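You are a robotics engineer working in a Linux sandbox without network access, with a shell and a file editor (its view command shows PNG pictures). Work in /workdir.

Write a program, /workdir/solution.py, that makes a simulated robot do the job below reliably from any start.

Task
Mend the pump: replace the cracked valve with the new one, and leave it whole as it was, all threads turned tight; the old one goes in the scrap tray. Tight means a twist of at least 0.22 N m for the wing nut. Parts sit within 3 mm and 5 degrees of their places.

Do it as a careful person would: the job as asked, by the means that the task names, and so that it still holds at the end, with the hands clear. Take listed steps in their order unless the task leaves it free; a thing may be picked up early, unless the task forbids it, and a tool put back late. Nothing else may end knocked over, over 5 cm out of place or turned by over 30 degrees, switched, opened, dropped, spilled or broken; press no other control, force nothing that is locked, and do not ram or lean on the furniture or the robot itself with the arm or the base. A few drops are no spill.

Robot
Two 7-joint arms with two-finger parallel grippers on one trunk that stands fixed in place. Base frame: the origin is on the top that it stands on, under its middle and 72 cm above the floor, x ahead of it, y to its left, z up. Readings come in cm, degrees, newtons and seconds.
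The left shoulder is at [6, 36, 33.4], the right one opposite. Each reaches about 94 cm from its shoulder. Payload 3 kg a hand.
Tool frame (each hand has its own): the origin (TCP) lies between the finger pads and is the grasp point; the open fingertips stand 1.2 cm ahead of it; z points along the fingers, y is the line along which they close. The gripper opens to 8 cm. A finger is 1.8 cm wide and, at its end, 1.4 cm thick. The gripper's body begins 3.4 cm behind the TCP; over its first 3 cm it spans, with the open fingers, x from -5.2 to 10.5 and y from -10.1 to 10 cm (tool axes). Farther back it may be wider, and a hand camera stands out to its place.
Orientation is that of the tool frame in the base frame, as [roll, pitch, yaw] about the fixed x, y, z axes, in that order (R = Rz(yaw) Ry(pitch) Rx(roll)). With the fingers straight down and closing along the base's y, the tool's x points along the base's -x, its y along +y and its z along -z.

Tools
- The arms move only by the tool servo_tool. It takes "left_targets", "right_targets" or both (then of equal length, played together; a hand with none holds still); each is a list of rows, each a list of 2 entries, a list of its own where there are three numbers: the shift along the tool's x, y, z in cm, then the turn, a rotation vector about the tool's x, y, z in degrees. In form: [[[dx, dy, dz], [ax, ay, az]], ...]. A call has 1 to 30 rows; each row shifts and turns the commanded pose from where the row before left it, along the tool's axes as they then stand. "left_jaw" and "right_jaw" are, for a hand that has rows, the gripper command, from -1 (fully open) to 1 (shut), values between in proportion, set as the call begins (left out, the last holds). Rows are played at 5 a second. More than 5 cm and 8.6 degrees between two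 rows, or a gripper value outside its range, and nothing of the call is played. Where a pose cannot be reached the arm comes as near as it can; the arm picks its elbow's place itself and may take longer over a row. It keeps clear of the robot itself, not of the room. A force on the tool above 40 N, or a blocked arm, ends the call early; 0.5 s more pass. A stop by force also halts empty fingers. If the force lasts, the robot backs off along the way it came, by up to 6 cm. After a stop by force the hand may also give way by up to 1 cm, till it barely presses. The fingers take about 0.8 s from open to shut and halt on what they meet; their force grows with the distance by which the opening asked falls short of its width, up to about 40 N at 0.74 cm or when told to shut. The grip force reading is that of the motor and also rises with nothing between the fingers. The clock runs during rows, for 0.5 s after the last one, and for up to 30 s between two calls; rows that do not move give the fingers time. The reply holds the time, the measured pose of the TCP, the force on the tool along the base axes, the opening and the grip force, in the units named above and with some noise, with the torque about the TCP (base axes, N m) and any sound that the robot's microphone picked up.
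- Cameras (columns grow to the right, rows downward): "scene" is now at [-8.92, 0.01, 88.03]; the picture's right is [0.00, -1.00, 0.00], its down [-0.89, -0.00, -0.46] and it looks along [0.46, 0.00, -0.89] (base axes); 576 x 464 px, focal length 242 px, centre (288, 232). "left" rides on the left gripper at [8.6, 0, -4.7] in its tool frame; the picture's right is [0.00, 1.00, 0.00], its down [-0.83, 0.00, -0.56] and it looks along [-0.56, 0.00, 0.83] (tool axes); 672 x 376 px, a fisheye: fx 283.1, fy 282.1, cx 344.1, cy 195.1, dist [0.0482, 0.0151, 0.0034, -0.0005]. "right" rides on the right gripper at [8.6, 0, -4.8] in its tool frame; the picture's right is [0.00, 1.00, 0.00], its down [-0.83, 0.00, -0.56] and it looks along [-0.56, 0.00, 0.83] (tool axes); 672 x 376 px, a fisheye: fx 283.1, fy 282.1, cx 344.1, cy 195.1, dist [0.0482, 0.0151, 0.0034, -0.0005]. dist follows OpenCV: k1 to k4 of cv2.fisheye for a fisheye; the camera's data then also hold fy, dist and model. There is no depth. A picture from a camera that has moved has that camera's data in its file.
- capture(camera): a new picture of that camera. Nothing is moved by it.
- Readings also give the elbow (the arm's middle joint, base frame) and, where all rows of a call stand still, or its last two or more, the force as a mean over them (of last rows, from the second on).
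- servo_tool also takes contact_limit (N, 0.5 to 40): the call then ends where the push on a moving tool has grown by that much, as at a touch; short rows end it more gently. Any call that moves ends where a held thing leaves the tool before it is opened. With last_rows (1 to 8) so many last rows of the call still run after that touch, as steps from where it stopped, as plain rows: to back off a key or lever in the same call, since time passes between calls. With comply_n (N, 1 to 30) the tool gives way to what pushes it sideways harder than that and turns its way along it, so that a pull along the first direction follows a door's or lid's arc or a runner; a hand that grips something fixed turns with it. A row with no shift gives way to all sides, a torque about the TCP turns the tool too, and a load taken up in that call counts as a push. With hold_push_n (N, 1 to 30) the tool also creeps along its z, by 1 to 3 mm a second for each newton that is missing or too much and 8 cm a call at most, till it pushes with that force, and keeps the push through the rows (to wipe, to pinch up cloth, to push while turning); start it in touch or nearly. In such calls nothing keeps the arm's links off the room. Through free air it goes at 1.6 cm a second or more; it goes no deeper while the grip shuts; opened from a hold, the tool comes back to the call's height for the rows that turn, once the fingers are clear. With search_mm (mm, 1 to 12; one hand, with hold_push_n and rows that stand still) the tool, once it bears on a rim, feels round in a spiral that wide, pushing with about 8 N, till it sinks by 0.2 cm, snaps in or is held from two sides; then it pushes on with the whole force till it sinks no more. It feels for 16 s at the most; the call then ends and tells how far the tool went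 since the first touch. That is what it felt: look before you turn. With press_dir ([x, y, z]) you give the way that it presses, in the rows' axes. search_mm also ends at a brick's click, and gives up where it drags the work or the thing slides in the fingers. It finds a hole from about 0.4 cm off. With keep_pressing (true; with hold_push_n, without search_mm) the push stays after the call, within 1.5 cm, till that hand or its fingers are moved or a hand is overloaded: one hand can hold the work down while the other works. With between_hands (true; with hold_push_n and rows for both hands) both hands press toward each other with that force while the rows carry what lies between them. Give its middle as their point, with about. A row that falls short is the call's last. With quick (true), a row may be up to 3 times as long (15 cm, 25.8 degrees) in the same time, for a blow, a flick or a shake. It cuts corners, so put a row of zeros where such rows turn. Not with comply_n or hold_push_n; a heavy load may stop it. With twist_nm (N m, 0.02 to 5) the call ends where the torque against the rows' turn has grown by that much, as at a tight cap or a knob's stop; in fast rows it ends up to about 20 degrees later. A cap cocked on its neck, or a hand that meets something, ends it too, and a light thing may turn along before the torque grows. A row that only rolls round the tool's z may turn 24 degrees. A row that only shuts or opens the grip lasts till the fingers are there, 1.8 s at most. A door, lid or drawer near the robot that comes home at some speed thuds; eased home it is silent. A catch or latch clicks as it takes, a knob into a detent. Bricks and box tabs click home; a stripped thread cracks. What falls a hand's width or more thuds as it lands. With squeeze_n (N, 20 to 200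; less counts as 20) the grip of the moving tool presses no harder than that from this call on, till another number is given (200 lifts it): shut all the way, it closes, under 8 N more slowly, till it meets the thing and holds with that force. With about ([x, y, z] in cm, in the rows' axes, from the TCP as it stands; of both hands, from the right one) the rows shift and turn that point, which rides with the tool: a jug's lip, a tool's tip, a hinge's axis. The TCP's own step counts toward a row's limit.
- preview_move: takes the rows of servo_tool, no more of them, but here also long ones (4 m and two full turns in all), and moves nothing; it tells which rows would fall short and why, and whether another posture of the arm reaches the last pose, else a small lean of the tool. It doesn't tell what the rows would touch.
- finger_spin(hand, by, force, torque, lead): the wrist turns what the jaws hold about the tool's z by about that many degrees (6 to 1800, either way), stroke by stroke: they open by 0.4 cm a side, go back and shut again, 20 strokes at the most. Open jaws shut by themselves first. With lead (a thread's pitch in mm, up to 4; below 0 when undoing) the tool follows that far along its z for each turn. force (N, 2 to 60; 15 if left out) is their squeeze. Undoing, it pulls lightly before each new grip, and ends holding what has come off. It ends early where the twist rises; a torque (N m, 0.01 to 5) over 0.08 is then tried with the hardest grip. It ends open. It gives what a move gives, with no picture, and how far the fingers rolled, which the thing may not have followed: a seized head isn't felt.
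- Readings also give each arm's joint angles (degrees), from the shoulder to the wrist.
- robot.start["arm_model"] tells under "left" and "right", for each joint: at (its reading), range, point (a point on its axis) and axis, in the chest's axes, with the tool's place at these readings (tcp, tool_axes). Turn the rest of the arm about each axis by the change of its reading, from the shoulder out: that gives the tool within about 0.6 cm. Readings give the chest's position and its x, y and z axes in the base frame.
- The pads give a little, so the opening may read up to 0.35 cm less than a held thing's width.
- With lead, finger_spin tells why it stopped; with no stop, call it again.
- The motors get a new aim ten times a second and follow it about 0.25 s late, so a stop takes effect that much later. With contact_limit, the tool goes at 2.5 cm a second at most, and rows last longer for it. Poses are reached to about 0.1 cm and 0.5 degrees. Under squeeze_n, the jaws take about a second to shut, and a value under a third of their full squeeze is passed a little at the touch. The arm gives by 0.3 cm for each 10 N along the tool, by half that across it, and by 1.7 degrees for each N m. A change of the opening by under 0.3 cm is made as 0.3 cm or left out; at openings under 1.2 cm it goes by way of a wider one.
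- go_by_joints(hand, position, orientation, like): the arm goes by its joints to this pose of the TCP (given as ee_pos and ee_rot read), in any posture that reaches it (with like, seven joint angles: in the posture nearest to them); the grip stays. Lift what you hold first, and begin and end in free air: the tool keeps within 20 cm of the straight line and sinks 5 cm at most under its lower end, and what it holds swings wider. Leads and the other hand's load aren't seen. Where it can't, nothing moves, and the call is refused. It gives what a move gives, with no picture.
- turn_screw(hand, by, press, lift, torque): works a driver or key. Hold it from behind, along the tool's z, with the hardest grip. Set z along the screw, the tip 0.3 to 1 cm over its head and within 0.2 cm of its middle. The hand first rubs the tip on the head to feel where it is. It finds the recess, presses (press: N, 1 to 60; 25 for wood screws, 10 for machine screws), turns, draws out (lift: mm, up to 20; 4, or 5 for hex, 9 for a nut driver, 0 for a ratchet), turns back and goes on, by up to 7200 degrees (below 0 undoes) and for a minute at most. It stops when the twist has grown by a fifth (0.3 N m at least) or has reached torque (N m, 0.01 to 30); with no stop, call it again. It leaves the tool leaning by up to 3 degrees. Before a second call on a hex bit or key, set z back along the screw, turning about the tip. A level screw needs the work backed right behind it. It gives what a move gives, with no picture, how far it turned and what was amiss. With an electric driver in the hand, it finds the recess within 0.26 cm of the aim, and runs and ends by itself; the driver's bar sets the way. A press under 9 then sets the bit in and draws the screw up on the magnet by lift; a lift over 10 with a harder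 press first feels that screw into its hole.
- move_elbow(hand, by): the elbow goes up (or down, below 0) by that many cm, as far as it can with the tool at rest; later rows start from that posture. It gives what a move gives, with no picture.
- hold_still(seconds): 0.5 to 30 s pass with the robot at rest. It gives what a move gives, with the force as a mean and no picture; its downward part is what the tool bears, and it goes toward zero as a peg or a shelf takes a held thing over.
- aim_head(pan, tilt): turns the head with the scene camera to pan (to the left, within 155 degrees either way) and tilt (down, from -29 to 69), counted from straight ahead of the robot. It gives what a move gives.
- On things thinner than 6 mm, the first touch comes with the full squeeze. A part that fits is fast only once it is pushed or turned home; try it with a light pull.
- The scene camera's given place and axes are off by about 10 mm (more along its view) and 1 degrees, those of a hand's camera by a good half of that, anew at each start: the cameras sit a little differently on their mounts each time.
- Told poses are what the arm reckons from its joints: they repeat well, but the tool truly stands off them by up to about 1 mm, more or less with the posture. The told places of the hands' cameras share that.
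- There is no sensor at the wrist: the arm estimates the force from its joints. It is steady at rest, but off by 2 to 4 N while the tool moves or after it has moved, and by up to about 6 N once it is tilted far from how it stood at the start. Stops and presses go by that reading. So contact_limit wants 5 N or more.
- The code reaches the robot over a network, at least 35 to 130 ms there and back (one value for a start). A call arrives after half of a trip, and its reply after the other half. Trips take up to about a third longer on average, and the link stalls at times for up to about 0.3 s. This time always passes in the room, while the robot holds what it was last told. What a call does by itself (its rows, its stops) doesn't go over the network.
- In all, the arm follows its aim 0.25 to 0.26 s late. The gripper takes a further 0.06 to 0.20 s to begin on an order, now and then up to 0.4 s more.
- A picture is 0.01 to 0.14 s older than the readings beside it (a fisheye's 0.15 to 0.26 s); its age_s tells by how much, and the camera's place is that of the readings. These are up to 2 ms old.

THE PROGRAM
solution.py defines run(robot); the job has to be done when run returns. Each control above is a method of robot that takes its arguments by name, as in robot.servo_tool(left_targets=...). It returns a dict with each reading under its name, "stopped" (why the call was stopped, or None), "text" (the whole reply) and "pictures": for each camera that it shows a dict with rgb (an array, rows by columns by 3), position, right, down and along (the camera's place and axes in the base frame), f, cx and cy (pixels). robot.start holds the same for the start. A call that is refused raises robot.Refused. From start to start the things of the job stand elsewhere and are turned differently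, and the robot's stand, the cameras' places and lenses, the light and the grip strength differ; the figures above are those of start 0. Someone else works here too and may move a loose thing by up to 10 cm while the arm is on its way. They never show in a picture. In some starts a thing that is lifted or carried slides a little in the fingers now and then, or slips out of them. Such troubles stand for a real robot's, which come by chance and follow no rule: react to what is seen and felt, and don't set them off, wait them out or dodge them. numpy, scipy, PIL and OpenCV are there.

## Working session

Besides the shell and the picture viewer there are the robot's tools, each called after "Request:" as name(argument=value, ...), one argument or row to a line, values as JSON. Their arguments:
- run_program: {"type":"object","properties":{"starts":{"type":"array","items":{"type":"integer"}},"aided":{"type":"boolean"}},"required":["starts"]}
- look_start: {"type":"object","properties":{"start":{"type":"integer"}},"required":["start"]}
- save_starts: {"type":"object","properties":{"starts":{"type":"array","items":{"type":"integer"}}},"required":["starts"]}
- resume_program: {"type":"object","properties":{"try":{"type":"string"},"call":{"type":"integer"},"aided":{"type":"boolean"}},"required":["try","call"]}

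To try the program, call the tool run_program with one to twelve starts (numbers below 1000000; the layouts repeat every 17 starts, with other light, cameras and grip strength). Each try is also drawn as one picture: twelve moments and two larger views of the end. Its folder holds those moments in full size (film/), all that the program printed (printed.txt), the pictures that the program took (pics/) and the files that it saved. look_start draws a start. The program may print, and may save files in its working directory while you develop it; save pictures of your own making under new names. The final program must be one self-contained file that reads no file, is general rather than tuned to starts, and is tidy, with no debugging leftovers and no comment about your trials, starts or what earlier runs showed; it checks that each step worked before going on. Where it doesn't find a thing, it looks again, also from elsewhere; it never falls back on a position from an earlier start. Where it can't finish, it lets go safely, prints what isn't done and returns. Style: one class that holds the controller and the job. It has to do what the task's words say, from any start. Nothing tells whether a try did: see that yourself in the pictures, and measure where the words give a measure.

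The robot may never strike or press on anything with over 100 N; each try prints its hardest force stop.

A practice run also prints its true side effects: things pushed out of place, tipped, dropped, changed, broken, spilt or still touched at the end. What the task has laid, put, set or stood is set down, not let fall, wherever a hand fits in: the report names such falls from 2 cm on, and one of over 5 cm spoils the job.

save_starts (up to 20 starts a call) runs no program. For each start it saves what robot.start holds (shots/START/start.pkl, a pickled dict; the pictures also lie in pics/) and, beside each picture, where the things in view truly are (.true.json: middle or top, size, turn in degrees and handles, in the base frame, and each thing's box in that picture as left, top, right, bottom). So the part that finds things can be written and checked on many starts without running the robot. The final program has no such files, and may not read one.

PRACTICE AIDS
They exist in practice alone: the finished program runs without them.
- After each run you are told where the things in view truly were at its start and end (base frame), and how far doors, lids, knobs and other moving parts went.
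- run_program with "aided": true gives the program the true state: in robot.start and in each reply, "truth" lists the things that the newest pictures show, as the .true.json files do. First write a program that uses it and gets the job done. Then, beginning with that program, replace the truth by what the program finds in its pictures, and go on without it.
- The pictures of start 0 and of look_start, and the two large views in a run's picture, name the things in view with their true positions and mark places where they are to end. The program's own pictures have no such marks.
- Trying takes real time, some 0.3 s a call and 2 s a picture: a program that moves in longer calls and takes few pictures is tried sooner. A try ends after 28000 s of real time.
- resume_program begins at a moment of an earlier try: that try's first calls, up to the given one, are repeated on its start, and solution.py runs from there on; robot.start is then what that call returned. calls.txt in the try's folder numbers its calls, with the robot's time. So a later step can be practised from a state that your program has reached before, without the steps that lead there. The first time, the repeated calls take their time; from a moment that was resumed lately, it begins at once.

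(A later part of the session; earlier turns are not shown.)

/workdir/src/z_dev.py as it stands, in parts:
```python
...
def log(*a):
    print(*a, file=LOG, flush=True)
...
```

Request:
run_program(
  starts=[0,2,3,4,7,8,11,12,13,15],
  aided=true,
)

```text
start 0: the program ran to its end; ended at 218 s after 147 calls; force stops 0; side effects: none; picture: runs/014_start0/film.png
truly, at the start (base frame, cm): new valve middle [11.8, -11.1, 1.1], turned -87.0 degrees; pump barrel middle [13.9, 10.0, 12.6], turned -90.0 degrees; pump plunger middle [17.0, 10.0, 17.9], turned -90.0 degrees; wing nut middle [17.0, 16.4, 20.1], turned -90.0 degrees; wing nut middle [17.0, 3.6, 20.1], turned -90.0 degrees; scrap top [21.5, -23.0, 0.4], turned -92.0 degrees; leaflet middle [47.8, 32.5, 13.3], turned -83.0 degrees
truly, at the end (base frame, cm): new valve middle [11.8, -11.1, 1.1], turned -87.0 degrees; pump barrel middle [13.9, 10.0, 12.6], turned -90.0 degrees; pump plunger middle [38.1, -42.1, 8.1], turned -92.0 degrees; wing nut middle [17.0, 16.4, 20.8], turned 167.0 degrees; wing nut middle [36.2, -1.9, 1.2], turned 165.0 degrees; cracked valve middle [17.0, 10.0, 6.1], turned -90.0 degrees; scrap top [21.5, -23.0, 0.4], turned -92.0 degrees; leaflet middle [47.8, 32.5, 13.3], turned -83.0 degrees
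Trying to take out the far nut: cannot see the far nut
Trying to take out the far nut: cannot see the far nut
Trying to take out the far nut: cannot see the far nut
Trying to take out the far nut: cannot see the far nut
Trying to take out the far nut: cannot see the far nut
Not done: take out the far nut, take out the barrel, take out the old valve, put in the new valve, put in the barrel, put in the near nut, put in the far nut, put in the plunger, clear the hand

start 2: the program ran to its end; ended at 213 s after 160 calls; force stops 0; side effects: none; picture: runs/014_start2/film.png
truly, at the start (base frame, cm): new valve middle [19.5, -6.9, 1.1], turned -126.0 degrees; pump barrel middle [8.9, 15.0, 12.6], turned -90.0 degrees; pump plunger middle [12.0, 15.0, 17.9], turned -90.0 degrees; wing nut middle [12.0, 21.4, 20.1], turned -90.0 degrees; wing nut middle [12.0, 8.6, 20.1], turned -90.0 degrees; scrap top [4.0, -21.0, 0.4], turned 0.0 degrees; leaflet middle [31.5, 41.5, 13.3], turned -75.0 degrees
truly, at the end (base frame, cm): new valve middle [19.5, -6.9, 1.1], turned -126.0 degrees; pump barrel middle [8.9, 15.0, 12.6], turned -90.0 degrees; pump plunger middle [37.9, -40.1, 8.1], turned -91.0 degrees; wing nut middle [12.0, 21.4, 20.1], turned -90.0 degrees; wing nut middle [12.0, 8.6, 20.8], turned 169.0 degrees; scrap top [4.0, -21.0, 0.4], turned 0.0 degrees; scrap tray middle [4.0, -21.0, 1.1], turned 0.0 degrees; leaflet middle [31.5, 41.5, 13.3], turned -75.0 degrees
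Trying to take out the near nut: the near nut does not come out
Trying to take out the near nut: the near nut does not come out
Trying to take out the near nut: the near nut does not come out
Trying to take out the near nut: the near nut does not come out
Trying to take out the near nut: the near nut does not come out
Not done: take out the near nut, take out the far nut, take out the barrel, take out the old valve, put in the new valve, put in the barrel, put in the near nut, put in the far nut, put in the plunger, clear the hand

start 3: the program ran to its end; ended at 576 s after 402 calls; force stops 0; side effects: gp nut is still touched; picture: runs/014_start3/film.png
truly, at the start (base frame, cm): new valve middle [20.4, -6.6, 1.1], turned -96.0 degrees; pump barrel middle [8.9, 15.0, 12.6], turned -90.0 degrees; pump plunger middle [12.0, 15.0, 17.9], turned -90.0 degrees; wing nut middle [12.0, 21.4, 20.1], turned -90.0 degrees; wing nut middle [12.0, 8.6, 20.1], turned -90.0 degrees; scrap top [4.0, -21.0, 0.4], turned 0.0 degrees; leaflet middle [36.1, 37.8, 13.3], turned -93.0 degrees
truly, at the end (base frame, cm): new valve middle [12.0, 14.9, 6.1], turned -50.0 degrees; pump barrel middle [9.0, 14.9, 12.7], turned -90.0 degrees; pump plunger middle [38.0, -41.1, 8.1], turned -90.0 degrees; wing nut middle [12.2, 20.9, 25.1], turned 105.0 degrees; wing nut middle [12.0, 8.6, 20.1], turned -47.0 degrees; cracked valve middle [5.9, -20.0, 1.5], turned 113.0 degrees; scrap top [4.0, -21.0, 0.4], turned 0.0 degrees; leaflet middle [36.1, 37.8, 13.3], turned -93.0 degrees
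Trying to take out the near nut: the near nut slipped out of the fingers
Trying to put in the new valve: the new valve does not stand where it was put
Trying to put in the far nut: cannot see how the far nut sits in the fingers
Trying to put in the far nut: cannot see how the far nut sits in the fingers
Trying to put in the far nut: cannot see how the far nut sits in the fingers
Trying to put in the far nut: cannot see how the far nut sits in the fingers
Trying to put in the far nut: cannot see how the far nut sits in the fingers
Not done: put in the far nut, put in the plunger, clear the hand

start 4: the program ran to its end; ended at 212 s after 159 calls; force stops 0; side effects: none; picture: runs/014_start4/film.png
truly, at the start (base frame, cm): new valve middle [21.8, -8.5, 1.1], turned -160.0 degrees; pump barrel middle [8.9, 5.0, 12.6], turned -90.0 degrees; pump plunger middle [12.0, 5.0, 17.9], turned -90.0 degrees; wing nut middle [12.0, 11.4, 20.1], turned -90.0 degrees; wing nut middle [12.0, -1.4, 20.1], turned -90.0 degrees; scrap top [20.4, -24.4, 0.4], turned -115.0 degrees; leaflet middle [36.3, 35.5, 13.3], turned -78.0 degrees
truly, at the end (base frame, cm): new valve middle [21.8, -8.5, 1.1], turned -160.0 degrees; pump barrel middle [8.9, 5.0, 12.6], turned -90.0 degrees; pump plunger middle [38.0, -42.1, 8.1], turned -90.0 degrees; wing nut middle [12.0, 11.4, 20.1], turned -90.0 degrees; wing nut middle [12.0, -1.4, 20.8], turned 167.0 degrees; scrap top [20.4, -24.4, 0.4], turned -115.0 degrees; scrap tray middle [20.4, -24.4, 1.1], turned -115.0 degrees
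Trying to take out the near nut: the near nut does not come out
Trying to take out the near nut: the near nut does not come out
Trying to take out the near nut: the near nut does not come out
Trying to take out the near nut: the near nut does not come out
Trying to take out the near nut: the near nut does not come out
Not done: take out the near nut, take out the far nut, take out the barrel, take out the old valve, put in the new valve, put in the barrel, put in the near nut, put in the far nut, put in the plunger, clear the hand

start 7: the program ran to its end; ended at 67 s after 61 calls; force stops 0; side effects: gp plunger is still touched; picture: runs/014_start7/film.png
truly, at the start (base frame, cm): new valve middle [23.5, 7.5, 1.1], turned 129.0 degrees; pump barrel middle [8.9, 15.0, 12.6], turned -90.0 degrees; pump plunger middle [12.0, 15.0, 17.9], turned -90.0 degrees; wing nut middle [12.0, 21.4, 20.1], turned -90.0 degrees; wing nut middle [12.0, 8.6, 20.1], turned -90.0 degrees; scrap top [18.8, -12.4, 0.4], turned -47.0 degrees; leaflet middle [31.0, 51.7, 13.3], turned -89.0 degrees
truly, at the end (base frame, cm): new valve middle [23.5, 7.5, 1.1], turned 129.0 degrees; pump barrel middle [8.9, 15.0, 12.6], turned -90.0 degrees; pump plunger middle [38.4, -42.1, 11.8], turned -90.0 degrees; wing nut middle [12.0, 21.4, 20.1], turned -90.0 degrees; wing nut middle [12.0, 8.6, 20.1], turned -90.0 degrees; scrap top [18.8, -12.4, 0.4], turned -47.0 degrees; scrap tray middle [18.8, -12.4, 1.1], turned -47.0 degrees
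Trying to take out the plunger: cannot see how the plunger sits in the fingers
Trying to take out the plunger: cannot see how the plunger sits in the fingers
Trying to take out the plunger: cannot see how the plunger sits in the fingers
Trying to take out the plunger: cannot see how the plunger sits in the fingers
Trying to take out the plunger: cannot see how the plunger sits in the fingers
Not done: take out the plunger, take out the near nut, take out the far nut, take out the barrel, take out the old valve, put in the new valve, put in the barrel, put in the near nut, put in the far nut, put in the plunger, clear the hand

start 8: the program ran to its end; ended at 220 s after 164 calls; force stops 0; side effects: none; picture: runs/014_start8/film.png
truly, at the start (base frame, cm): new valve middle [17.4, -10.6, 1.1], turned -123.0 degrees; pump barrel middle [8.9, 15.0, 12.6], turned -90.0 degrees; pump plunger middle [12.0, 15.0, 17.9], turned -90.0 degrees; wing nut middle [12.0, 21.4, 20.1], turned -90.0 degrees; wing nut middle [12.0, 8.6, 20.1], turned -90.0 degrees; scrap top [4.0, -21.0, 0.4], turned 0.0 degrees; leaflet middle [36.1, 48.4, 13.3], turned -93.0 degrees
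truly, at the end (base frame, cm): new valve middle [17.4, -10.6, 1.1], turned -123.0 degrees; pump barrel middle [8.9, 15.0, 12.6], turned -90.0 degrees; pump plunger middle [38.0, -42.2, 8.1], turned -92.0 degrees; wing nut middle [12.0, 21.4, 20.1], turned -90.0 degrees; wing nut middle [12.0, 8.6, 20.8], turned 172.0 degrees; cracked valve middle [12.0, 15.0, 6.0], turned -90.0 degrees; scrap top [4.0, -21.0, 0.4], turned 0.0 degrees; scrap tray middle [4.0, -21.0, 1.1], turned 0.0 degrees
Trying to take out the near nut: the near nut does not come out
Trying to take out the near nut: the near nut does not come out
Trying to take out the near nut: the near nut does not come out
Trying to take out the near nut: the near nut does not come out
Trying to take out the near nut: the near nut does not come out
Not done: take out the near nut, take out the far nut, take out the barrel, take out the old valve, put in the new valve, put in the barrel, put in the near nut, put in the far nut, put in the plunger, clear the hand

start 11: the program ran to its end; ended at 547 s after 375 calls; force stops 0; side effects: none; picture: runs/014_start11/film.png
truly, at the start (base frame, cm): new valve middle [17.6, -2.7, 1.1], turned -81.0 degrees; pump barrel middle [13.9, 15.0, 12.6], turned -90.0 degrees; pump plunger middle [17.0, 15.0, 17.9], turned -90.0 degrees; wing nut middle [17.0, 21.4, 20.1], turned -90.0 degrees; wing nut middle [17.0, 8.6, 20.1], turned -90.0 degrees; scrap top [9.0, -21.0, 0.4], turned 0.0 degrees; leaflet middle [36.2, 50.6, 13.3], turned -75.0 degrees
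truly, at the end (base frame, cm): new valve middle [17.0, 15.1, 6.1], turned 15.0 degrees; pump barrel middle [14.0, 15.0, 12.7], turned -91.0 degrees; pump plunger middle [17.1, 15.0, 18.0], turned -90.0 degrees; wing nut middle [17.0, 21.4, 20.2], turned 144.0 degrees; wing nut middle [17.0, 8.6, 20.1], turned 38.0 degrees; cracked valve middle [9.5, -21.2, 1.5], turned -126.0 degrees; scrap top [9.0, -21.0, 0.4], turned 0.0 degrees
The pump is mended.

start 12: the program ran to its end; ended at 447 s after 301 calls; force stops 0; side effects: none; picture: runs/014_start12/film.png
truly, at the start (base frame, cm): new valve middle [30.5, 11.8, 1.1], turned 18.0 degrees; pump barrel middle [13.9, 20.0, 12.6], turned -90.0 degrees; pump plunger middle [17.0, 20.0, 17.9], turned -90.0 degrees; wing nut middle [17.0, 26.4, 20.1], turned -90.0 degrees; wing nut middle [17.0, 13.6, 20.1], turned -90.0 degrees; scrap top [9.0, -16.0, 0.4], turned 0.0 degrees; leaflet middle [42.8, 40.4, 13.3], turned -76.0 degrees
truly, at the end (base frame, cm): new valve middle [30.5, 11.8, 1.1], turned 18.0 degrees; pump barrel middle [13.9, 20.0, 12.6], turned -90.0 degrees; pump plunger middle [38.0, -36.1, 8.1], turned -91.0 degrees; wing nut middle [23.3, 7.0, 0.7], turned -145.0 degrees; wing nut middle [34.1, 0.0, 1.2], turned 163.0 degrees; scrap top [9.0, -16.0, 0.4], turned 0.0 degrees
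Trying to take out the far nut: the far nut slipped out of the fingers
Trying to take out the far nut: the far nut is never where it was seen
Trying to take out the far nut: the far nut is never where it was seen
Trying to take out the far nut: the far nut is never where it was seen
Trying to take out the far nut: the far nut is never where it was seen
Not done: take out the far nut, take out the barrel, take out the old valve, put in the new valve, put in the barrel, put in the near nut, put in the far nut, put in the plunger, clear the hand

start 13: the program crashed; ended at 224 s after 142 calls; force stops 0; side effects: none; picture: runs/014_start13/film.png
truly, at the start (base frame, cm): new valve middle [9.6, 2.0, 1.1], turned -163.0 degrees; pump barrel middle [13.9, 20.0, 12.6], turned -90.0 degrees; pump plunger middle [17.0, 20.0, 17.9], turned -90.0 degrees; wing nut middle [17.0, 26.4, 20.1], turned -90.0 degrees; wing nut middle [17.0, 13.6, 20.1], turned -90.0 degrees; scrap top [9.0, -16.0, 0.4], turned 0.0 degrees; leaflet middle [49.5, 39.9, 13.3], turned -93.0 degrees
truly, at the end (base frame, cm): new valve middle [9.6, 2.0, 1.1], turned -163.0 degrees; pump barrel middle [13.9, 20.1, 12.6], turned -90.0 degrees; pump plunger middle [38.0, -37.1, 8.1], turned -90.0 degrees; wing nut middle [40.3, -5.0, 1.2], turned 154.0 degrees; wing nut middle [33.8, 0.1, 1.2], turned 173.0 degrees; cracked valve middle [17.0, 20.0, 6.1], turned -88.0 degrees; scrap top [9.0, -16.0, 0.4], turned 0.0 degrees
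Trying to take out the barrel: the hand did not get where it should (stopped in row 4 (right hand): the held thing left the tool; the commanded pose is now the measured one)
Traceback (most recent call last):
  File "solution.py", line 1153, in attempt
    step()
    ~~~~^^
  File "solution.py", line 1224, in go
    try: step()
         ~~~~^^
  File "solution.py", line 1112, in remove
    self.pull_out(name)
    ~~~~~~~~~~~~~^^^^^^
  File "solution.py", line 981, in pull_out
    self.move(top, 2.0)
    ~~~~~~~~~^^^^^^^^^^
  File "solution.py", line 554, in move
    self.travel(straight(self.tool, target, step), **options)
    ~~~~~~~~~~~^^^^^^^^^^^^^^^^^^^^^^^^^^^^^^^^^^^^^^^^^^^^^^
  File "solution.py", line 560, in travel
    raise RuntimeError(f'the hand did not get where it should ({stopped or "out of reach"})')
RuntimeError: the hand did not get where it should (stopped in row 4 (right hand): the held thing left the tool; the commanded pose is now the measured one)

During handling of the above exception, another exception occurred:

Traceback (most recent call last):
  File "solution.py", line 1253, in run
    try: d.run()
         ~~~~~^^
  File "solution.py", line 1163, in run
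    while steps and self.attempt(*steps[0]):
                    ~~~~~~~~~~~~^^^^^^^^^^^
  File "solution.py", line 1157, in attempt
    self.play(straight(self.tool, up(self.tool, max(self.safe_z - self.tool[2, 3], 0)), 2.0))
    ~~~~~~~~~^^^^^^^^^^^^^^^^^^^^^^^^^^^^^^^^^^^^^^^^^^^^^^^^^^^^^^^^^^^^^^^^^^^^^^^^^^^^^^^^
  File "solution.py", line 549, in play
    raise RuntimeError(f'the {lost} slipped out of the fingers')
RuntimeError: the barrel slipped out of the fingers

start 15: the program ran to its end; ended at 352 s after 232 calls; force stops 2, the hardest at 57 N; side effects: none; picture: runs/014_start15/film.png
truly, at the start (base frame, cm): new valve middle [20.2, -2.4, 1.1], turned -176.0 degrees; pump barrel middle [13.9, 20.0, 12.6], turned -90.0 degrees; pump plunger middle [17.0, 20.0, 17.9], turned -90.0 degrees; wing nut middle [17.0, 26.4, 20.1], turned -90.0 degrees; wing nut middle [17.0, 13.6, 20.1], turned -90.0 degrees; scrap top [9.0, -16.0, 0.4], turned 0.0 degrees; leaflet middle [43.9, 37.1, 13.3], turned -71.0 degrees
truly, at the end (base frame, cm): new valve middle [20.2, -2.4, 1.1], turned -176.0 degrees; pump barrel middle [48.0, -19.0, 7.3], turned -90.0 degrees; pump plunger middle [38.0, -37.1, 8.1], turned -90.0 degrees; wing nut middle [42.2, 1.9, 1.2], turned 154.0 degrees; wing nut middle [34.1, 0.0, 1.2], turned 165.0 degrees; cracked valve middle [17.0, 20.0, 6.1], turned -90.0 degrees; scrap top [9.0, -16.0, 0.4], turned 0.0 degrees
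Trying to take out the barrel: the barrel does not stand where it was put
Trying to take out the barrel: the barrel is never where it was seen
Trying to take out the barrel: the barrel is never where it was seen
Trying to take out the barrel: the hand did not get where it should (stopped in row 8 (right hand): the force on the tool passed its limit at 56 N (the readings are from after the stop); the commanded pose is now the measured one)
Trying to take out the barrel: the hand did not get where it should (stopped in row 13 (right hand): the force on the tool passed its limit at 57 N (the readings are from after the stop); the commanded pose is now the measured one)
Not done: take out the barrel, take out the old valve, put in the new valve, put in the barrel, put in the near nut, put in the far nut, put in the plunger, clear the hand
```

```bash
cd /workdir; cat > dev/lg.sh <<'EOF'
#!/bin/bash
# lg.sh run from to [width]: log lines between two call numbers
awk -v a=$2 -v b=$3 '{ if ($0 ~ /^#[0-9]+ /) {n=substr($1,2)+0} else if ($1 ~ /^view_/) {n=substr($1,6)+0}; if (n>=a && n<=b) print }' /workdir/runs/$1/log.txt | sed -e 's/the commanded pose is now the measured one//; s/(right hand)//; s/ scrap\[[^ ]*//; s/ tray\[[^ ]*//; s/, /,/g; s/  */ /g; s/reach<reach</reach</' | cut -c1-${4:-200}
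EOF
chmod +x dev/lg.sh; for s in 3 12 13 15; do echo "--- $s"; grep -n 'left the tool\|!!!' runs/014_start$s/log.txt | cut -c1-170; done; echo; dev/lg.sh 014_start13 132 142; echo; dev/lg.sh 014_start3 66 92
```

```text
--- 3
81:#78 126.2 reach<reach<set_down 13  p[32.9, 0.79, 25.24] r[-179.8, -0.4, 157.7] F[-1.0, 1.0, 0.2] w0.0 g25.1 q[ 68 -10 -14 142  -3  48  78] STOP stopped in row 8 (right
82:!!!  RuntimeError('the near nut slipped out of the fingers') ['remove:1118', 'put_aside:934', 'set_down:918', 'reach:1245', 'reach:672', 'travel:557', 'play:549']
231:!!!  RuntimeError('the new valve does not stand where it was put') ['install:1131', 'fetch_valve:1125', 'put_aside:938']
425:!!!  RuntimeError('cannot see how the far nut sits in the fingers') ['install:1134', 'insert:1004', 'sight_load:1241', 'sight_load:748']
433:!!!  RuntimeError('cannot see how the far nut sits in the fingers') ['install:1134', 'insert:998', 'sight_load:1241', 'sight_load:748']
441:!!!  RuntimeError('cannot see how the far nut sits in the fingers') ['install:1134', 'insert:998', 'sight_load:1241', 'sight_load:748']
449:!!!  RuntimeError('cannot see how the far nut sits in the fingers') ['install:1134', 'insert:998', 'sight_load:1241', 'sight_load:748']
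457:!!!  RuntimeError('cannot see how the far nut sits in the fingers') ['install:1134', 'insert:998', 'sight_load:1241', 'sight_load:748']
--- 12
119:#115 174.7 reach<reach<set_down 18  p[27.21, 14.35, 25.16] r[-179.7, 10.1, -34.2] F[-0.7, 0.3, 1.4] w0.0 g21.2 q[ 66   4  -1 126  14  48 -90] STOP stopped in row 6 (r
120:!!!  RuntimeError('the far nut slipped out of the fingers') ['remove:1118', 'put_aside:934', 'set_down:918', 'reach:1245', 'reach:672', 'travel:557', 'play:549']
165:!!!  RuntimeError('the far nut is never where it was seen') ['remove:1114', 'pick:913']
216:!!!  RuntimeError('the far nut is never where it was seen') ['remove:1114', 'pick:913']
276:!!!  RuntimeError('the far nut is never where it was seen') ['remove:1114', 'pick:913']
322:!!!  RuntimeError('the far nut is never where it was seen') ['remove:1114', 'pick:913']
--- 13
147:#141 222.0 move<pull_out<remove 8  p[17.0, 20.03, 27.09] r[179.8, -0.1, -47.9] F[-0.8, -0.4, -0.3] w0.41 g0.0 q[ 72   8   8 118  -1  54 -52] STOP stopped in row 4 (ri
148:!!!  RuntimeError('the hand did not get where it should (stopped in row 4 (right hand): the held thing left the tool; the commanded pose is now the measured one)') ['
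--- 15
156:!!!  RuntimeError('the barrel does not stand where it was put') ['remove:1118', 'put_aside:938']
195:!!!  RuntimeError('the barrel is never where it was seen') ['remove:1114', 'pick:913']
234:!!!  RuntimeError('the barrel is never where it was seen') ['remove:1114', 'pick:913']
246:!!!  RuntimeError('the hand did not get where it should (stopped in row 8 (right hand): the force on the tool passed its limit at 56 N (the readings are from after th
256:!!!  RuntimeError('the hand did not get where it should (stopped in row 13 (right hand): the force on the tool passed its limit at 57 N (the readings are from after t

#133 211.3 reach<pull_out 14 {'right_jaw': -1.0} p[16.84,20.13,35.25] r[179.7,-0.3,-47.8] F[0.6,1.0,0.8] w7.96 g0.0 q[ 68 4 11 111 -1 66 -52] 
 reach [16.91 20.03 18.3 ] yaw 132 lean [ 0. -0.01] room 0.9 of 4 cpu 0.4
 view_136 right new[9.6,2.0,1.1]/-163/0 barrel[13.9,20.0,12.6]/-90/0 plunger[38.0,-37.1,8.1]/-90/0 nut[40.3,-5.0,1.2]/154/0 nut[33.8,0.1,1.2]/173/0
 pump [16.91 20.03 -0. 0.01 -0. 90.21] 
#137 214.9 move<take<pull_out 7 p[16.97,20.07,21.3] r[-179.6,0.0,-47.9] F[-0.6,0.8,0.3] w7.96 g0.0 q[ 73 12 6 121 -2 46 -52] 
#138 216.8 move<take<pull_out 4 {'contact_limit': 12} p[16.97,19.96,18.32] r[179.9,0.2,-47.8] F[-0.7,0.0,1.9] w7.96 g0.0 q[ 73 15 6 122 -2 42 -52] 
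#139 218.5 take<pull_out<remove 1 {'right_jaw': 1} p[16.97,19.96,18.33] r[179.9,0.2,-47.9] F[-0.6,-0.1,1.9] w6.14 g43.5 q[ 73 15 6 122 -2 42 -52] 
#140 220.6 pull_out<remove<go 7 {'contact_limit': 25} p[16.93,19.95,20.92] r[-180.0,0.1,-47.8] F[1.1,-0.2,-6.5] w6.14 g44.5 q[ 72 13 7 122 -2 46 -52] 
#141 222.0 move<pull_out<remove 8 p[17.0,20.03,27.09] r[179.8,-0.1,-47.9] F[-0.8,-0.4,-0.3] w0.41 g0.0 q[ 72 8 8 118 -1 54 -52] STOP stopped in row 4 : the held thing left the tool; stopped in row 4 (
!!! RuntimeError('the hand did not get where it should (stopped in row 4 : the held thing left the tool; )') ['remove:1112','pull_out:981','move:554','travel:560']
#142 223.7 <module><_run_code<_run_module_as_main 5 p[16.95,19.98,35.25] r[179.8,-0.2,-47.9] F[-1.3,0.3,0.7] w0.0 g34.0 q[ 71 3 8 112 -1 66 -53] 
END 223.7 cpu 15.851570046 MB 237

#66 113.5 reach<pull_out 30 {'right_jaw': 0.2} p[12.05,8.59,25.13] r[179.9,0.1,157.7] F[-0.6,1.3,0.4] w3.2 g0.1 q[ 54 -12 28 143 7 47 99] 
#67 114.7 go_by_joints<raise_elbow<reach go_by_joints {'hand': 'right'} p[12.06,8.55,25.08] r[179.9,0.1,157.8] F[-0.7,0.9,1.4] w3.2 g0.1 q[ 67 -11 15 143 4 47 102] 
#68 115.9 go_by_joints<raise_elbow<reach go_by_joints {'hand': 'right'} p[12.04,8.56,25.17] r[179.9,0.1,157.8] F[-0.6,0.6,1.4] w3.2 g0.1 q[ 79 -10 3 143 1 47 104] 
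 reach [12.01 8.51 21.17] yaw 337 lean [0.01 0.03] room 2.2 of 18 cpu 0.4
 view_71 right new[20.4,-6.6,1.1]/-96/0 barrel[8.9,15.0,12.6]/-90/0 plunger[38.0,-41.1,8.1]/-90/0 nut[12.0,21.4,20.1]/-90/0 nut[12.0,8.6,20.8]/173/0 cra[12.0,15.0,6.0]/-90/0
 pump [12.04 14.96 0. -0.01 -0. 89.99] 
#72 118.3 move<take<pull_out 1 p[12.08,8.57,24.12] r[179.9,0.1,157.2] F[0.2,0.7,-0.1] w3.2 g0.1 q[ 79 -9 3 144 1 45 105] 
#73 120.1 move<take<pull_out 3 {'contact_limit': 12} p[11.98,8.59,21.16] r[-179.8,-0.3,157.8] F[-2.4,0.4,1.1] w3.2 g0.1 q[ 79 -6 4 145 1 41 104] 
#74 121.3 take<pull_out<remove 1 {'right_jaw': 1} p[11.97,8.59,21.16] r[-179.8,-0.3,157.8] F[-2.7,0.3,1.3] w1.58 g31.7 q[ 79 -6 4 145 1 41 104] 
#75 122.6 pull_out<remove<go 3 {'contact_limit': 8} p[11.99,8.56,22.22] r[-179.8,-0.3,157.8] F[-0.6,3.2,-1.4] w1.58 g32.0 q[ 78 -7 4 145 1 42 104] 
#76 123.6 move<pull_out<remove 2 p[11.97,8.53,25.21] r[-179.8,-0.3,157.8] F[-1.3,-0.1,-1.5] w1.58 g32.1 q[ 78 -10 4 143 2 47 103] 
#78 126.2 reach<set_down 13 p[32.9,0.79,25.24] r[-179.8,-0.4,157.7] F[-1.0,1.0,0.2] w0.0 g25.1 q[ 68 -10 -14 142 -3 48 78] STOP stopped in row 8 : the held thing left the tool; heard: thud | stopped i
!!! RuntimeError('the near nut slipped out of the fingers') ['remove:1118','put_aside:934','set_down:918','reach:1245','reach:672','travel:557','play:549']
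#79 127.0 <module><_run_code<_run_module_as_main 1 p[32.91,0.79,25.24] r[-179.8,-0.3,157.8] F[-0.6,1.0,0.5] w0.0 g24.6 q[ 68 -10 -14 142 -3 48 78] 
#80 128.3 go_by_joints<raise_elbow<<module> go_by_joints {'hand': 'right'} p[32.91,0.8,25.23] r[-179.8,-0.3,157.8] F[-1.4,1.1,1.1] w0.0 g25.1 q[ 55 -9 -2 142 0 48 76] 
=== take out the near nut (snap_80) t=128.3 cpu=11
#82 134.9 reach<pick 26 {'right_jaw': 0.2} p[32.9,0.75,7.47] r[-179.8,0.2,-14.8] F[-1.1,-0.6,1.7] w3.2 g0.0 q[ 47 15 6 146 -4 19 -109] 
 reach [32.9 0.79 1.5 ] yaw 165 lean [0. 0.] room 2.2 of 18 cpu 0.3
 view_85 right new[20.4,-6.6,1.1]/-96/0 barrel[8.9,15.0,12.6]/-90/0 plunger[38.0,-41.1,8.1]/-90/0 nut[12.0,21.4,20.1]/-90/0 nut[30.0,2.7,1.2]/139/0
 locate nut span (1.5,1.5,0) -> [ 31.03 2.2 -0. -0. 0. 141.05] score 0.17 share 0.50 cpu 0.2
 locate nut span (13,13,0) -> [ 30.04 2.63 -0. 0. 0. 139.7 ] score 0.61 share 0.89 cpu 0.6
#87 143.6 reach<pick 26 {'right_jaw': 0.2} p[30.07,2.61,7.46] r[-180.0,0.1,154.5] F[-1.3,-0.1,0.0] w3.2 g0.1 q[ 90 18 -28 145 23 21 67] 
#88 144.9 go_by_joints<raise_elbow<reach go_by_joints {'hand': 'right'} p[30.07,2.6,7.42] r[-179.9,0.3,154.5] F[-0.5,-0.2,-0.8] w3.2 g0.2 q[ 73 16 -13 145 10 20 76] 
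#89 146.2 go_by_joints<raise_elbow<reach go_by_joints {'hand': 'right'} p[30.07,2.62,7.47] r[-179.9,0.3,154.6] F[-1.7,-0.1,-1.1] w3.2 g0.0 q[ 58 15 0 146 -1 19 84] 
 reach [30.04 2.63 1.5 ] yaw 335 lean [0. 0.] room 2.2 of 18 cpu 0.4
 view_92 right new[20.4,-6.6,1.1]/-96/0 barrel[8.9,15.0,12.6]/-90/0 plunger[38.0,-41.1,8.1]/-90/0 nut[12.0,21.4,20.1]/-90/0 nut[30.0,2.7,1.2]/139/0
 locate nut span (1.5,1.5,0) -> [ 30.08 2.67 -0. -0. -0.01 138.96] score 0.43 share 0.95 cpu 0.2
```

```bash
cd /workdir
dev/lg.sh 014_start2 55 84 175| grep -v 'view_\|pump \['; echo; dev/lg.sh 014_start8 74 80 175 | grep -v 'view_\|pump \['
```

```text
#55 75.5 move<settle<dip 2 p[14.18,8.56,25.59] r[-179.9,-0.2,-175.6] F[-2.4,0.4,-1.0] w0.0 g30.4 q[ 78 -10 2 142 0 48 75] 
#56 77.7 move<dip<unscrew 5 {'contact_limit': 10} p[14.08,8.55,21.46] r[179.8,0.4,-175.6] F[0.0,1.1,1.6] w0.0 g30.8 q[ 77 -6 2 145 0 41 76] 
#57 81.2 crank<unscrew<remove 15 p[10.29,11.08,21.51] r[179.9,-0.1,-175.8] F[1.6,1.8,-1.5] w0.0 g31.0 q[ 79 -3 6 141 1 42 80] 
#58 87.8 crank<unscrew<remove 30 p[10.64,11.12,21.58] r[-179.8,-0.1,-175.8] F[0.9,0.9,-0.4] w0.0 g31.0 q[ 80 -3 4 141 0 42 80] 
#59 94.4 crank<unscrew<remove 30 p[10.95,11.18,21.44] r[-179.7,-0.1,-175.8] F[1.2,1.4,-0.4] w0.0 g30.8 q[ 81 -2 3 140 0 42 80] 
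#60 99.7 crank<unscrew<remove 24 p[14.18,6.66,21.53] r[-179.7,-0.2,-175.8] F[-0.5,-0.4,0.7] w0.0 g31.2 q[ 76 -9 3 148 1 41 74] 
#61 100.7 move<rise<unscrew 2 p[14.09,6.71,25.58] r[-179.8,-0.1,-175.8] F[0.5,-0.8,-2.1] w0.0 g31.1 q[ 80 -13 -1 146 0 48 75] 
#63 102.8 reach<go_to_nut 3 {'right_jaw': 0.2} p[11.92,8.66,25.41] r[-180.0,0.0,-175.8] F[0.6,-0.3,0.1] w3.18 g0.1 q[ 81 -10 1 143 0 48 78] 
 reach [14.04 6.68 21.5 ] yaw 4 lean [-0. 0.] room 1.9 of 216 cpu 0.5
 locate nut span (0,0,0.9) -> [ 12.01 8.67 19.64 0.09 0.06 168.58] score 0.48 share 0.86 cpu 0.0
#67 105.3 set_jaws<go_to_nut<unscrew 1 {'right_jaw': 1.0} p[11.94,8.66,25.42] r[-180.0,0.0,-175.8] F[0.6,-0.4,0.2] w0.0 g30.8 q[ 81 -10 1 143 0 48 78] 
#69 107.8 reach<pull_out 8 {'right_jaw': 0.2} p[12.07,8.55,25.09] r[-180.0,0.1,153.6] F[0.4,0.9,0.5] w3.18 g0.1 q[ 74 -10 8 143 2 47 107] 
 reach [12.01 8.67 21.14] yaw 334 lean [0.06 0.04] room 2.2 of 18 cpu 0.4
#73 109.9 move<take<pull_out 1 p[12.06,8.71,24.18] r[-180.0,0.1,153.7] F[0.4,0.5,2.4] w3.18 g0.0 q[ 74 -9 8 144 2 46 107] 
#74 111.7 move<take<pull_out 4 {'contact_limit': 12} p[11.99,8.68,21.1] r[-179.7,-0.3,153.2] F[0.7,0.3,1.8] w3.18 g0.1 q[ 74 -6 8 145 2 41 108] 
#75 112.8 take<pull_out<remove 1 {'right_jaw': 1} p[11.98,8.66,21.12] r[-179.7,-0.3,153.2] F[0.4,-1.0,1.7] w1.59 g40.5 q[ 74 -6 8 145 2 41 108] 
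#76 113.9 pull_out<remove<go 3 {'contact_limit': 8} p[11.98,8.66,21.12] r[-179.8,-0.3,153.3] F[0.9,-0.8,1.6] w1.59 g39.9 q[ 74 -6 8 145 2 41 108] STOP stopped in row 2 : the f
#77 114.9 set_jaws<let_go<pull_out 1 {'right_jaw': 0.2} p[11.98,8.66,21.12] r[-179.8,-0.3,153.3] F[1.0,0.2,1.6] w3.18 g0.1 q[ 74 -6 8 145 2 41 108] 
#78 115.8 move<rise<let_go 2 p[11.96,8.67,25.13] r[-179.8,-0.4,153.2] F[0.7,0.2,-1.3] w3.18 g0.0 q[ 74 -10 9 143 3 47 107] 
!!! RuntimeError('the near nut does not come out') ['remove:1112','pull_out:980']
#79 116.6 <module><_run_code<_run_module_as_main 1 p[11.97,8.7,25.09] r[-179.8,-0.3,153.3] F[0.7,-0.5,-1.2] w3.18 g0.1 q[ 74 -10 9 143 3 47 107] 
#80 117.5 go_by_joints<raise_elbow<<module> go_by_joints {'hand': 'right'} p[11.98,8.7,25.09] r[-179.8,-0.3,153.2] F[0.3,-0.4,-0.8] w3.18 g0.1 q[ 79 -10 4 143 1 47 108] 
=== take out the near nut (snap_80) t=117.5 cpu=12
#82 120.4 reach<go_to_nut 8 {'right_jaw': 0.2} p[12.04,8.62,25.51] r[-179.8,0.2,-175.6] F[-0.1,0.2,1.5] w3.18 g0.1 q[ 82 -10 0 143 0 48 78] 
 reach [14.13 6.69 21.5 ] yaw 4 lean [-0. 0.] room 2.0 of 216 cpu 0.7

#75 114.4 move<take<pull_out 1 p[11.94,8.55,24.15] r[-180.0,0.0,5.9] F[-0.9,-0.5,0.4] w3.2 g0.1 q[ 101 -10 -19 144 -4 46 -100] 
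#76 116.2 move<take<pull_out 4 {'contact_limit': 12} p[11.98,8.62,21.07] r[-180.0,0.0,6.4] F[-0.6,0.2,0.6] w3.2 g0.0 q[ 101 -6 -19 145 -3 40 -102] 
#77 117.2 take<pull_out<remove 1 {'right_jaw': 1} p[11.98,8.63,21.09] r[-180.0,0.0,6.4] F[-0.6,0.4,0.7] w1.58 g32.8 q[ 101 -6 -19 145 -3 40 -102] 
#78 118.2 pull_out<remove<go 3 {'contact_limit': 8} p[11.98,8.62,21.09] r[-180.0,0.0,6.4] F[-0.4,0.1,0.5] w1.58 g32.9 q[ 101 -6 -19 145 -3 40 -102] STOP stopped in row 2 : the
#79 119.2 set_jaws<let_go<pull_out 1 {'right_jaw': 0.2} p[11.98,8.62,21.09] r[-180.0,0.0,6.4] F[-0.7,0.2,0.6] w3.19 g0.1 q[ 101 -6 -19 145 -3 40 -102] 
#80 120.2 move<rise<let_go 2 p[12.0,8.61,25.08] r[-180.0,0.0,6.4] F[-0.7,-0.5,0.2] w3.19 g0.1 q[ 100 -11 -18 143 -4 47 -101] 
!!! RuntimeError('the near nut does not come out') ['remove:1112','pull_out:980']
```

```bash
cd /workdir; grep -n '===' runs/014_start11/log.txt | cut -c1-100; dev/lg.sh 014_start11 262 312 190 | grep -v 'pump \[' | sed -e 's/new\[[^ ]* //; s/plunger\[[^ ]* //; s/cra\[[^ ]*//; s/ q\[[^]]*\]//'
```

```text
1:=== find the things (snap_0) t=0.0 cpu=1
23:=== take out the plunger (snap_19) t=21.2 cpu=7
49:=== take out the near nut (snap_44) t=58.5 cpu=9
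93:=== take out the far nut (snap_87) t=127.6 cpu=12
135:=== take out the barrel (snap_128) t=189.5 cpu=15
157:=== take out the old valve (snap_149) t=216.4 cpu=18
182:=== put in the new valve (snap_174) t=245.7 cpu=20
213:=== put in the barrel (snap_199) t=275.1 cpu=23
246:=== put in the near nut (snap_226) t=306.4 cpu=26
322:=== put in the far nut (snap_285) t=411.3 cpu=29
396:=== put in the plunger (snap_342) t=504.4 cpu=33
434:=== clear the hand (snap_374) t=545.2 cpu=35
#262 374.2 crank<tighten<install 30 {'contact_limit': 10} p[16.47,10.92,21.44] r[-179.7,0.2,90.0] F[-0.7,0.0,1.1] w0.0 g25.1 
#263 384.8 crank<tighten<install 30 {'contact_limit': 10} p[17.82,6.58,21.47] r[-179.9,0.2,89.9] F[2.9,2.6,0.4] w0.0 g24.4 
#264 389.4 crank<tighten<install 30 {'contact_limit': 10} p[16.66,10.9,21.46] r[-179.8,0.2,90.0] F[0.8,0.8,0.1] w0.0 g24.9 STOP stopped in row 12 : the force on th
 note push [ 1.2 -0.3 0.1 -0.01 0.04 -0.1 ] -0.12599310086719825 [ 16.66 10.9 21.46 127.28 127.28 -0.44]
#265 390.5 tighten<install<go 3 p[16.71,10.89,21.46] r[-179.8,0.2,90.0] F[-1.7,0.9,0.4] w0.0 g25.2 
 note push [-1.3 -0.2 0.4 -0.04 0.06 -0.14] -0.11029377204189289 [ 16.71 10.89 21.46 127.28 127.28 -0.44]
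#266 391.7 tighten<install<go 3 p[16.76,10.89,21.45] r[-179.7,0.2,90.0] F[-5.0,0.9,0.7] w0.0 g25.2 
 note push [-4.6 -0.2 0.7 -0.05 0.1 -0.17] -0.0664502605325645 [ 16.76 10.89 21.45 -127.23 -127.23 0.56]
#267 392.8 tighten<install<go 3 p[16.87,10.89,21.46] r[-179.7,0.2,90.0] F[-8.0,1.0,0.5] w0.0 g24.6 
 note push [-7.6 -0.1 0.5 -0.04 0.09 -0.19] -0.019577369357360874 [ 16.87 10.89 21.46 -127.23 -127.23 0.56]
#268 394.0 tighten<install<go 3 p[17.37,10.9,21.49] r[-179.8,0.2,90.0] F[-0.6,2.9,0.7] w0.0 g25.0 
 note push [-0.2 1.8 0.7 0.03 0.19 -0.06] -0.048811267695385935 [ 17.37 10.9 21.49 127.28 127.28 -0.44]
#269 395.1 tighten<install<go 3 p[17.46,10.88,21.49] r[-179.7,0.2,90.1] F[-2.6,4.3,0.1] w0.0 g24.4 
 note push [-2.2 3.2 0.1 0.05 0.19 -0.09] -0.0261557792343948 [ 17.46 10.88 21.49 -127.12 -127.34 0.56]
#270 396.3 tighten<install<go 3 p[17.7,10.88,21.49] r[-179.8,0.2,90.1] F[-1.5,3.8,0.4] w0.0 g25.2 
 note push [-1.1 2.7 0.4 -0.03 0.19 -0.06] -0.01652120178324175 [ 17.7 10.88 21.49 127.17 127.39 -0.44]
#271 397.5 tighten<install<go 3 p[17.91,10.89,21.48] r[-179.8,0.2,90.0] F[-1.5,3.5,0.0] w0.0 g25.6 
 note push [-1.1 2.4 0. -0.04 0.26 -0.09] -0.04347575301068419 [ 17.91 10.89 21.48 127.28 127.28 -0.44]
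#272 398.6 tighten<install<go 3 p[18.17,10.9,21.5] r[-179.8,0.1,90.0] F[-0.1,5.0,-0.2] w0.0 g25.6 
 note push [ 0.3 3.9 -0.2 0.05 0.1 -0.04] -0.0010629714531869144 [ 18.17 10.9 21.5 -127.23 -127.23 0.33]
#273 399.8 tighten<install<go 3 p[18.36,10.9,21.52] r[-179.8,0.1,90.0] F[0.0,5.9,0.3] w0.0 g24.7 
 note push [ 0.4 4.8 0.3 -0.1 0.09 -0.04] 0.016349969759160733 [ 18.36 10.9 21.52 -127.23 -127.23 0.33]
#274 401.0 tighten<install<go 3 p[18.55,10.87,21.53] r[-179.8,0.1,90.0] F[-0.4,6.0,0.2] w0.0 g24.7 
 note push [ 0. 4.9 0.2 0.05 0.12 -0.12] -0.043975663285106464 [ 18.55 10.87 21.53 -127.23 -127.23 0.33]
#275 402.1 tighten<install<go 3 p[18.69,10.83,21.51] r[-179.8,0.2,90.0] F[-1.5,4.4,0.5] w0.0 g25.0 
 note push [-1.1 3.3 0.5 0.08 0.1 -0.08] -0.00019209932835677346 [ 18.69 10.83 21.51 127.28 127.28 -0.44]
#276 403.3 tighten<install<go 3 p[18.84,10.78,21.51] r[-179.7,0.2,90.0] F[-2.7,4.9,0.7] w0.0 g25.0 
#277 404.4 tighten<install<go 3 p[18.53,11.87,21.45] r[-179.8,0.3,90.0] F[0.9,0.4,1.3] w0.0 g24.4 
#278 405.4 move<rise<tighten 2 p[18.52,11.88,25.43] r[-179.8,0.2,90.0] F[0.4,1.2,0.9] w0.0 g25.0 
#279 406.6 set_jaws<tighten<install 1 {'right_jaw': 0.2} p[18.52,11.89,25.46] r[-179.8,0.2,90.0] F[0.2,1.2,0.8] w3.2 g0.1 
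#281 408.7 reach<go_to_nut 5 {'right_jaw': 0.2} p[17.02,8.65,25.56] r[-179.8,0.2,90.0] F[-0.8,1.0,1.0] w3.2 g0.0 
 reach [14.94 6.73 21.5 ] yaw 270 lean [ 0. -0.] room 2.4 of 216 cpu 0.6
 view_284 right barrel[14.0,14.9,12.7]/-89/1 nut[38.0,6.8,1.2]/88/0 nut[17.0,8.6,20.0]/38/0 
 locate nut span (0,0,0.9) -> [ 16.99 8.66 18.86 0.11 -0.05 -141.59] score 0.31 share 0.87 cpu 0.1
#285 411.3 set_jaws<go_to_nut<tighten 1 {'right_jaw': 1.0} p[17.02,8.69,25.54] r[-179.8,0.2,90.0] F[-0.8,1.1,1.1] w0.0 g25.2 
=== put in the far nut (snap_285) t=411.3 cpu=29
#287 418.0 reach<pick 27 {'right_jaw': 0.2} p[38.04,6.87,7.5] r[-179.8,0.0,-76.2] F[-0.1,0.4,0.5] w3.2 g0.1 
 reach [37.95 6.83 1.5 ] yaw 104 lean [-0.01 -0.01] room 2.2 of 1 cpu 0.4
 view_290 right barrel[14.0,14.9,12.7]/-89/1 nut[38.0,6.8,1.2]/88/0 nut[17.0,8.6,20.0]/38/0
 locate nut span (1.5,1.5,0) -> [37.96 6.84 -0. 0.01 -0. 87.98] score 0.55 share 0.87 cpu 0.2
#291 420.5 move<take<pick 2 p[37.96,6.82,4.52] r[179.9,0.1,-77.1] F[0.6,0.5,0.8] w3.2 g0.1 
#292 422.2 move<take<pick 4 {'contact_limit': 12} p[37.97,6.84,1.47] r[179.9,0.1,-77.0] F[0.0,1.0,0.2] w3.2 g0.1 
#293 423.4 take<pick<install 1 {'right_jaw': 1} p[37.97,6.84,1.48] r[179.9,0.1,-77.0] F[-0.1,1.0,0.4] w1.6 g32.6 
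#294 424.4 move<rise<pick 2 p[37.94,6.81,4.4] r[179.9,0.1,-77.0] F[0.6,1.1,-0.1] w1.6 g33.4 
#296 428.2 reach<insert 15 p[16.98,21.48,24.96] r[180.0,-0.1,-77.0] F[0.2,1.0,-0.1] w1.6 g33.0 
 reach [17.04 21.47 21.08] yaw 103 lean [-0.12 -0.1 ] room 3.3 of 3 cpu 0.3
 view_299 right barrel[14.0,14.9,12.7]/-89/1 nut[17.0,21.4,24.7]/88/0 nut[17.0,8.6,20.0]/38/0
 load expected at [16.98 21.46 23.49 -0.24 0.02 87.98]
 locate nut span (0,0,1.6) -> [16.94 21.46 23.45 0.49 -0.43 88.71] score 0.29 share 0.95 cpu 0.1
 load moved in hand by [-0. 0.04 -0.04 0.19 -0.75 0.73]
#300 430.6 move<insert<install 2 p[17.09,21.54,22.92] r[179.9,-0.5,-77.6] F[-0.1,1.0,-0.1] w1.6 g32.8 
 view_302 right barrel[14.0,14.9,12.7]/-89/1 nut[17.1,21.5,22.6]/88/0 nut[17.0,8.6,20.0]/38/0
 load expected at [17.02 21.51 21.38 0.07 -0.04 88.21]
 locate nut span (0,0,1.6) -> [16.96 21.62 21.31 -0.91 -0.08 88.25] score 0.33 share 0.88 cpu 0.1
 load moved in hand by [ 0.11 0.06 -0.08 -0.66 0.6 0.04]
#303 432.8 move<settle<insert 1 p[17.17,21.39,22.47] r[179.5,0.0,-78.0] F[0.4,0.8,-0.3] w1.6 g33.7 
#304 434.3 insert<install<go 5 {'contact_limit': 8} p[17.01,21.34,21.15] r[179.5,0.0,-77.9] F[-3.1,0.3,3.9] w1.52 g32.9 
#305 435.3 set_jaws<let_go<insert 1 {'right_jaw': 0.2} p[17.13,21.33,21.03] r[179.5,0.0,-77.9] F[-0.8,0.7,0.6] w3.24 g0.1 
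#306 436.5 move<rise<let_go 3 p[17.21,21.37,26.03] r[179.5,0.1,-78.0] F[0.0,1.5,-0.4] w3.24 g0.2 
 view_308 right barrel[14.0,14.9,12.7]/-89/1 nut[17.0,21.4,20.8]/105/0 nut[17.0,8.6,20.0]/38/0
 locate nut span (0,0,0.9) -> [ 17.02 21.47 19.56 -0.02 -0.03 110.65] score 0.33 share 0.51 cpu 0.0
#310 439.7 reach<go_to_nut 4 {'right_jaw': 0.2} p[17.08,21.48,25.52] r[179.5,0.0,-70.1] F[0.3,1.1,-0.4] w3.24 g0.1 
 reach [18.33 24.01 21.5 ] yaw 110 lean [-0. 0.] room 2.3 of 216 cpu 0.5
```

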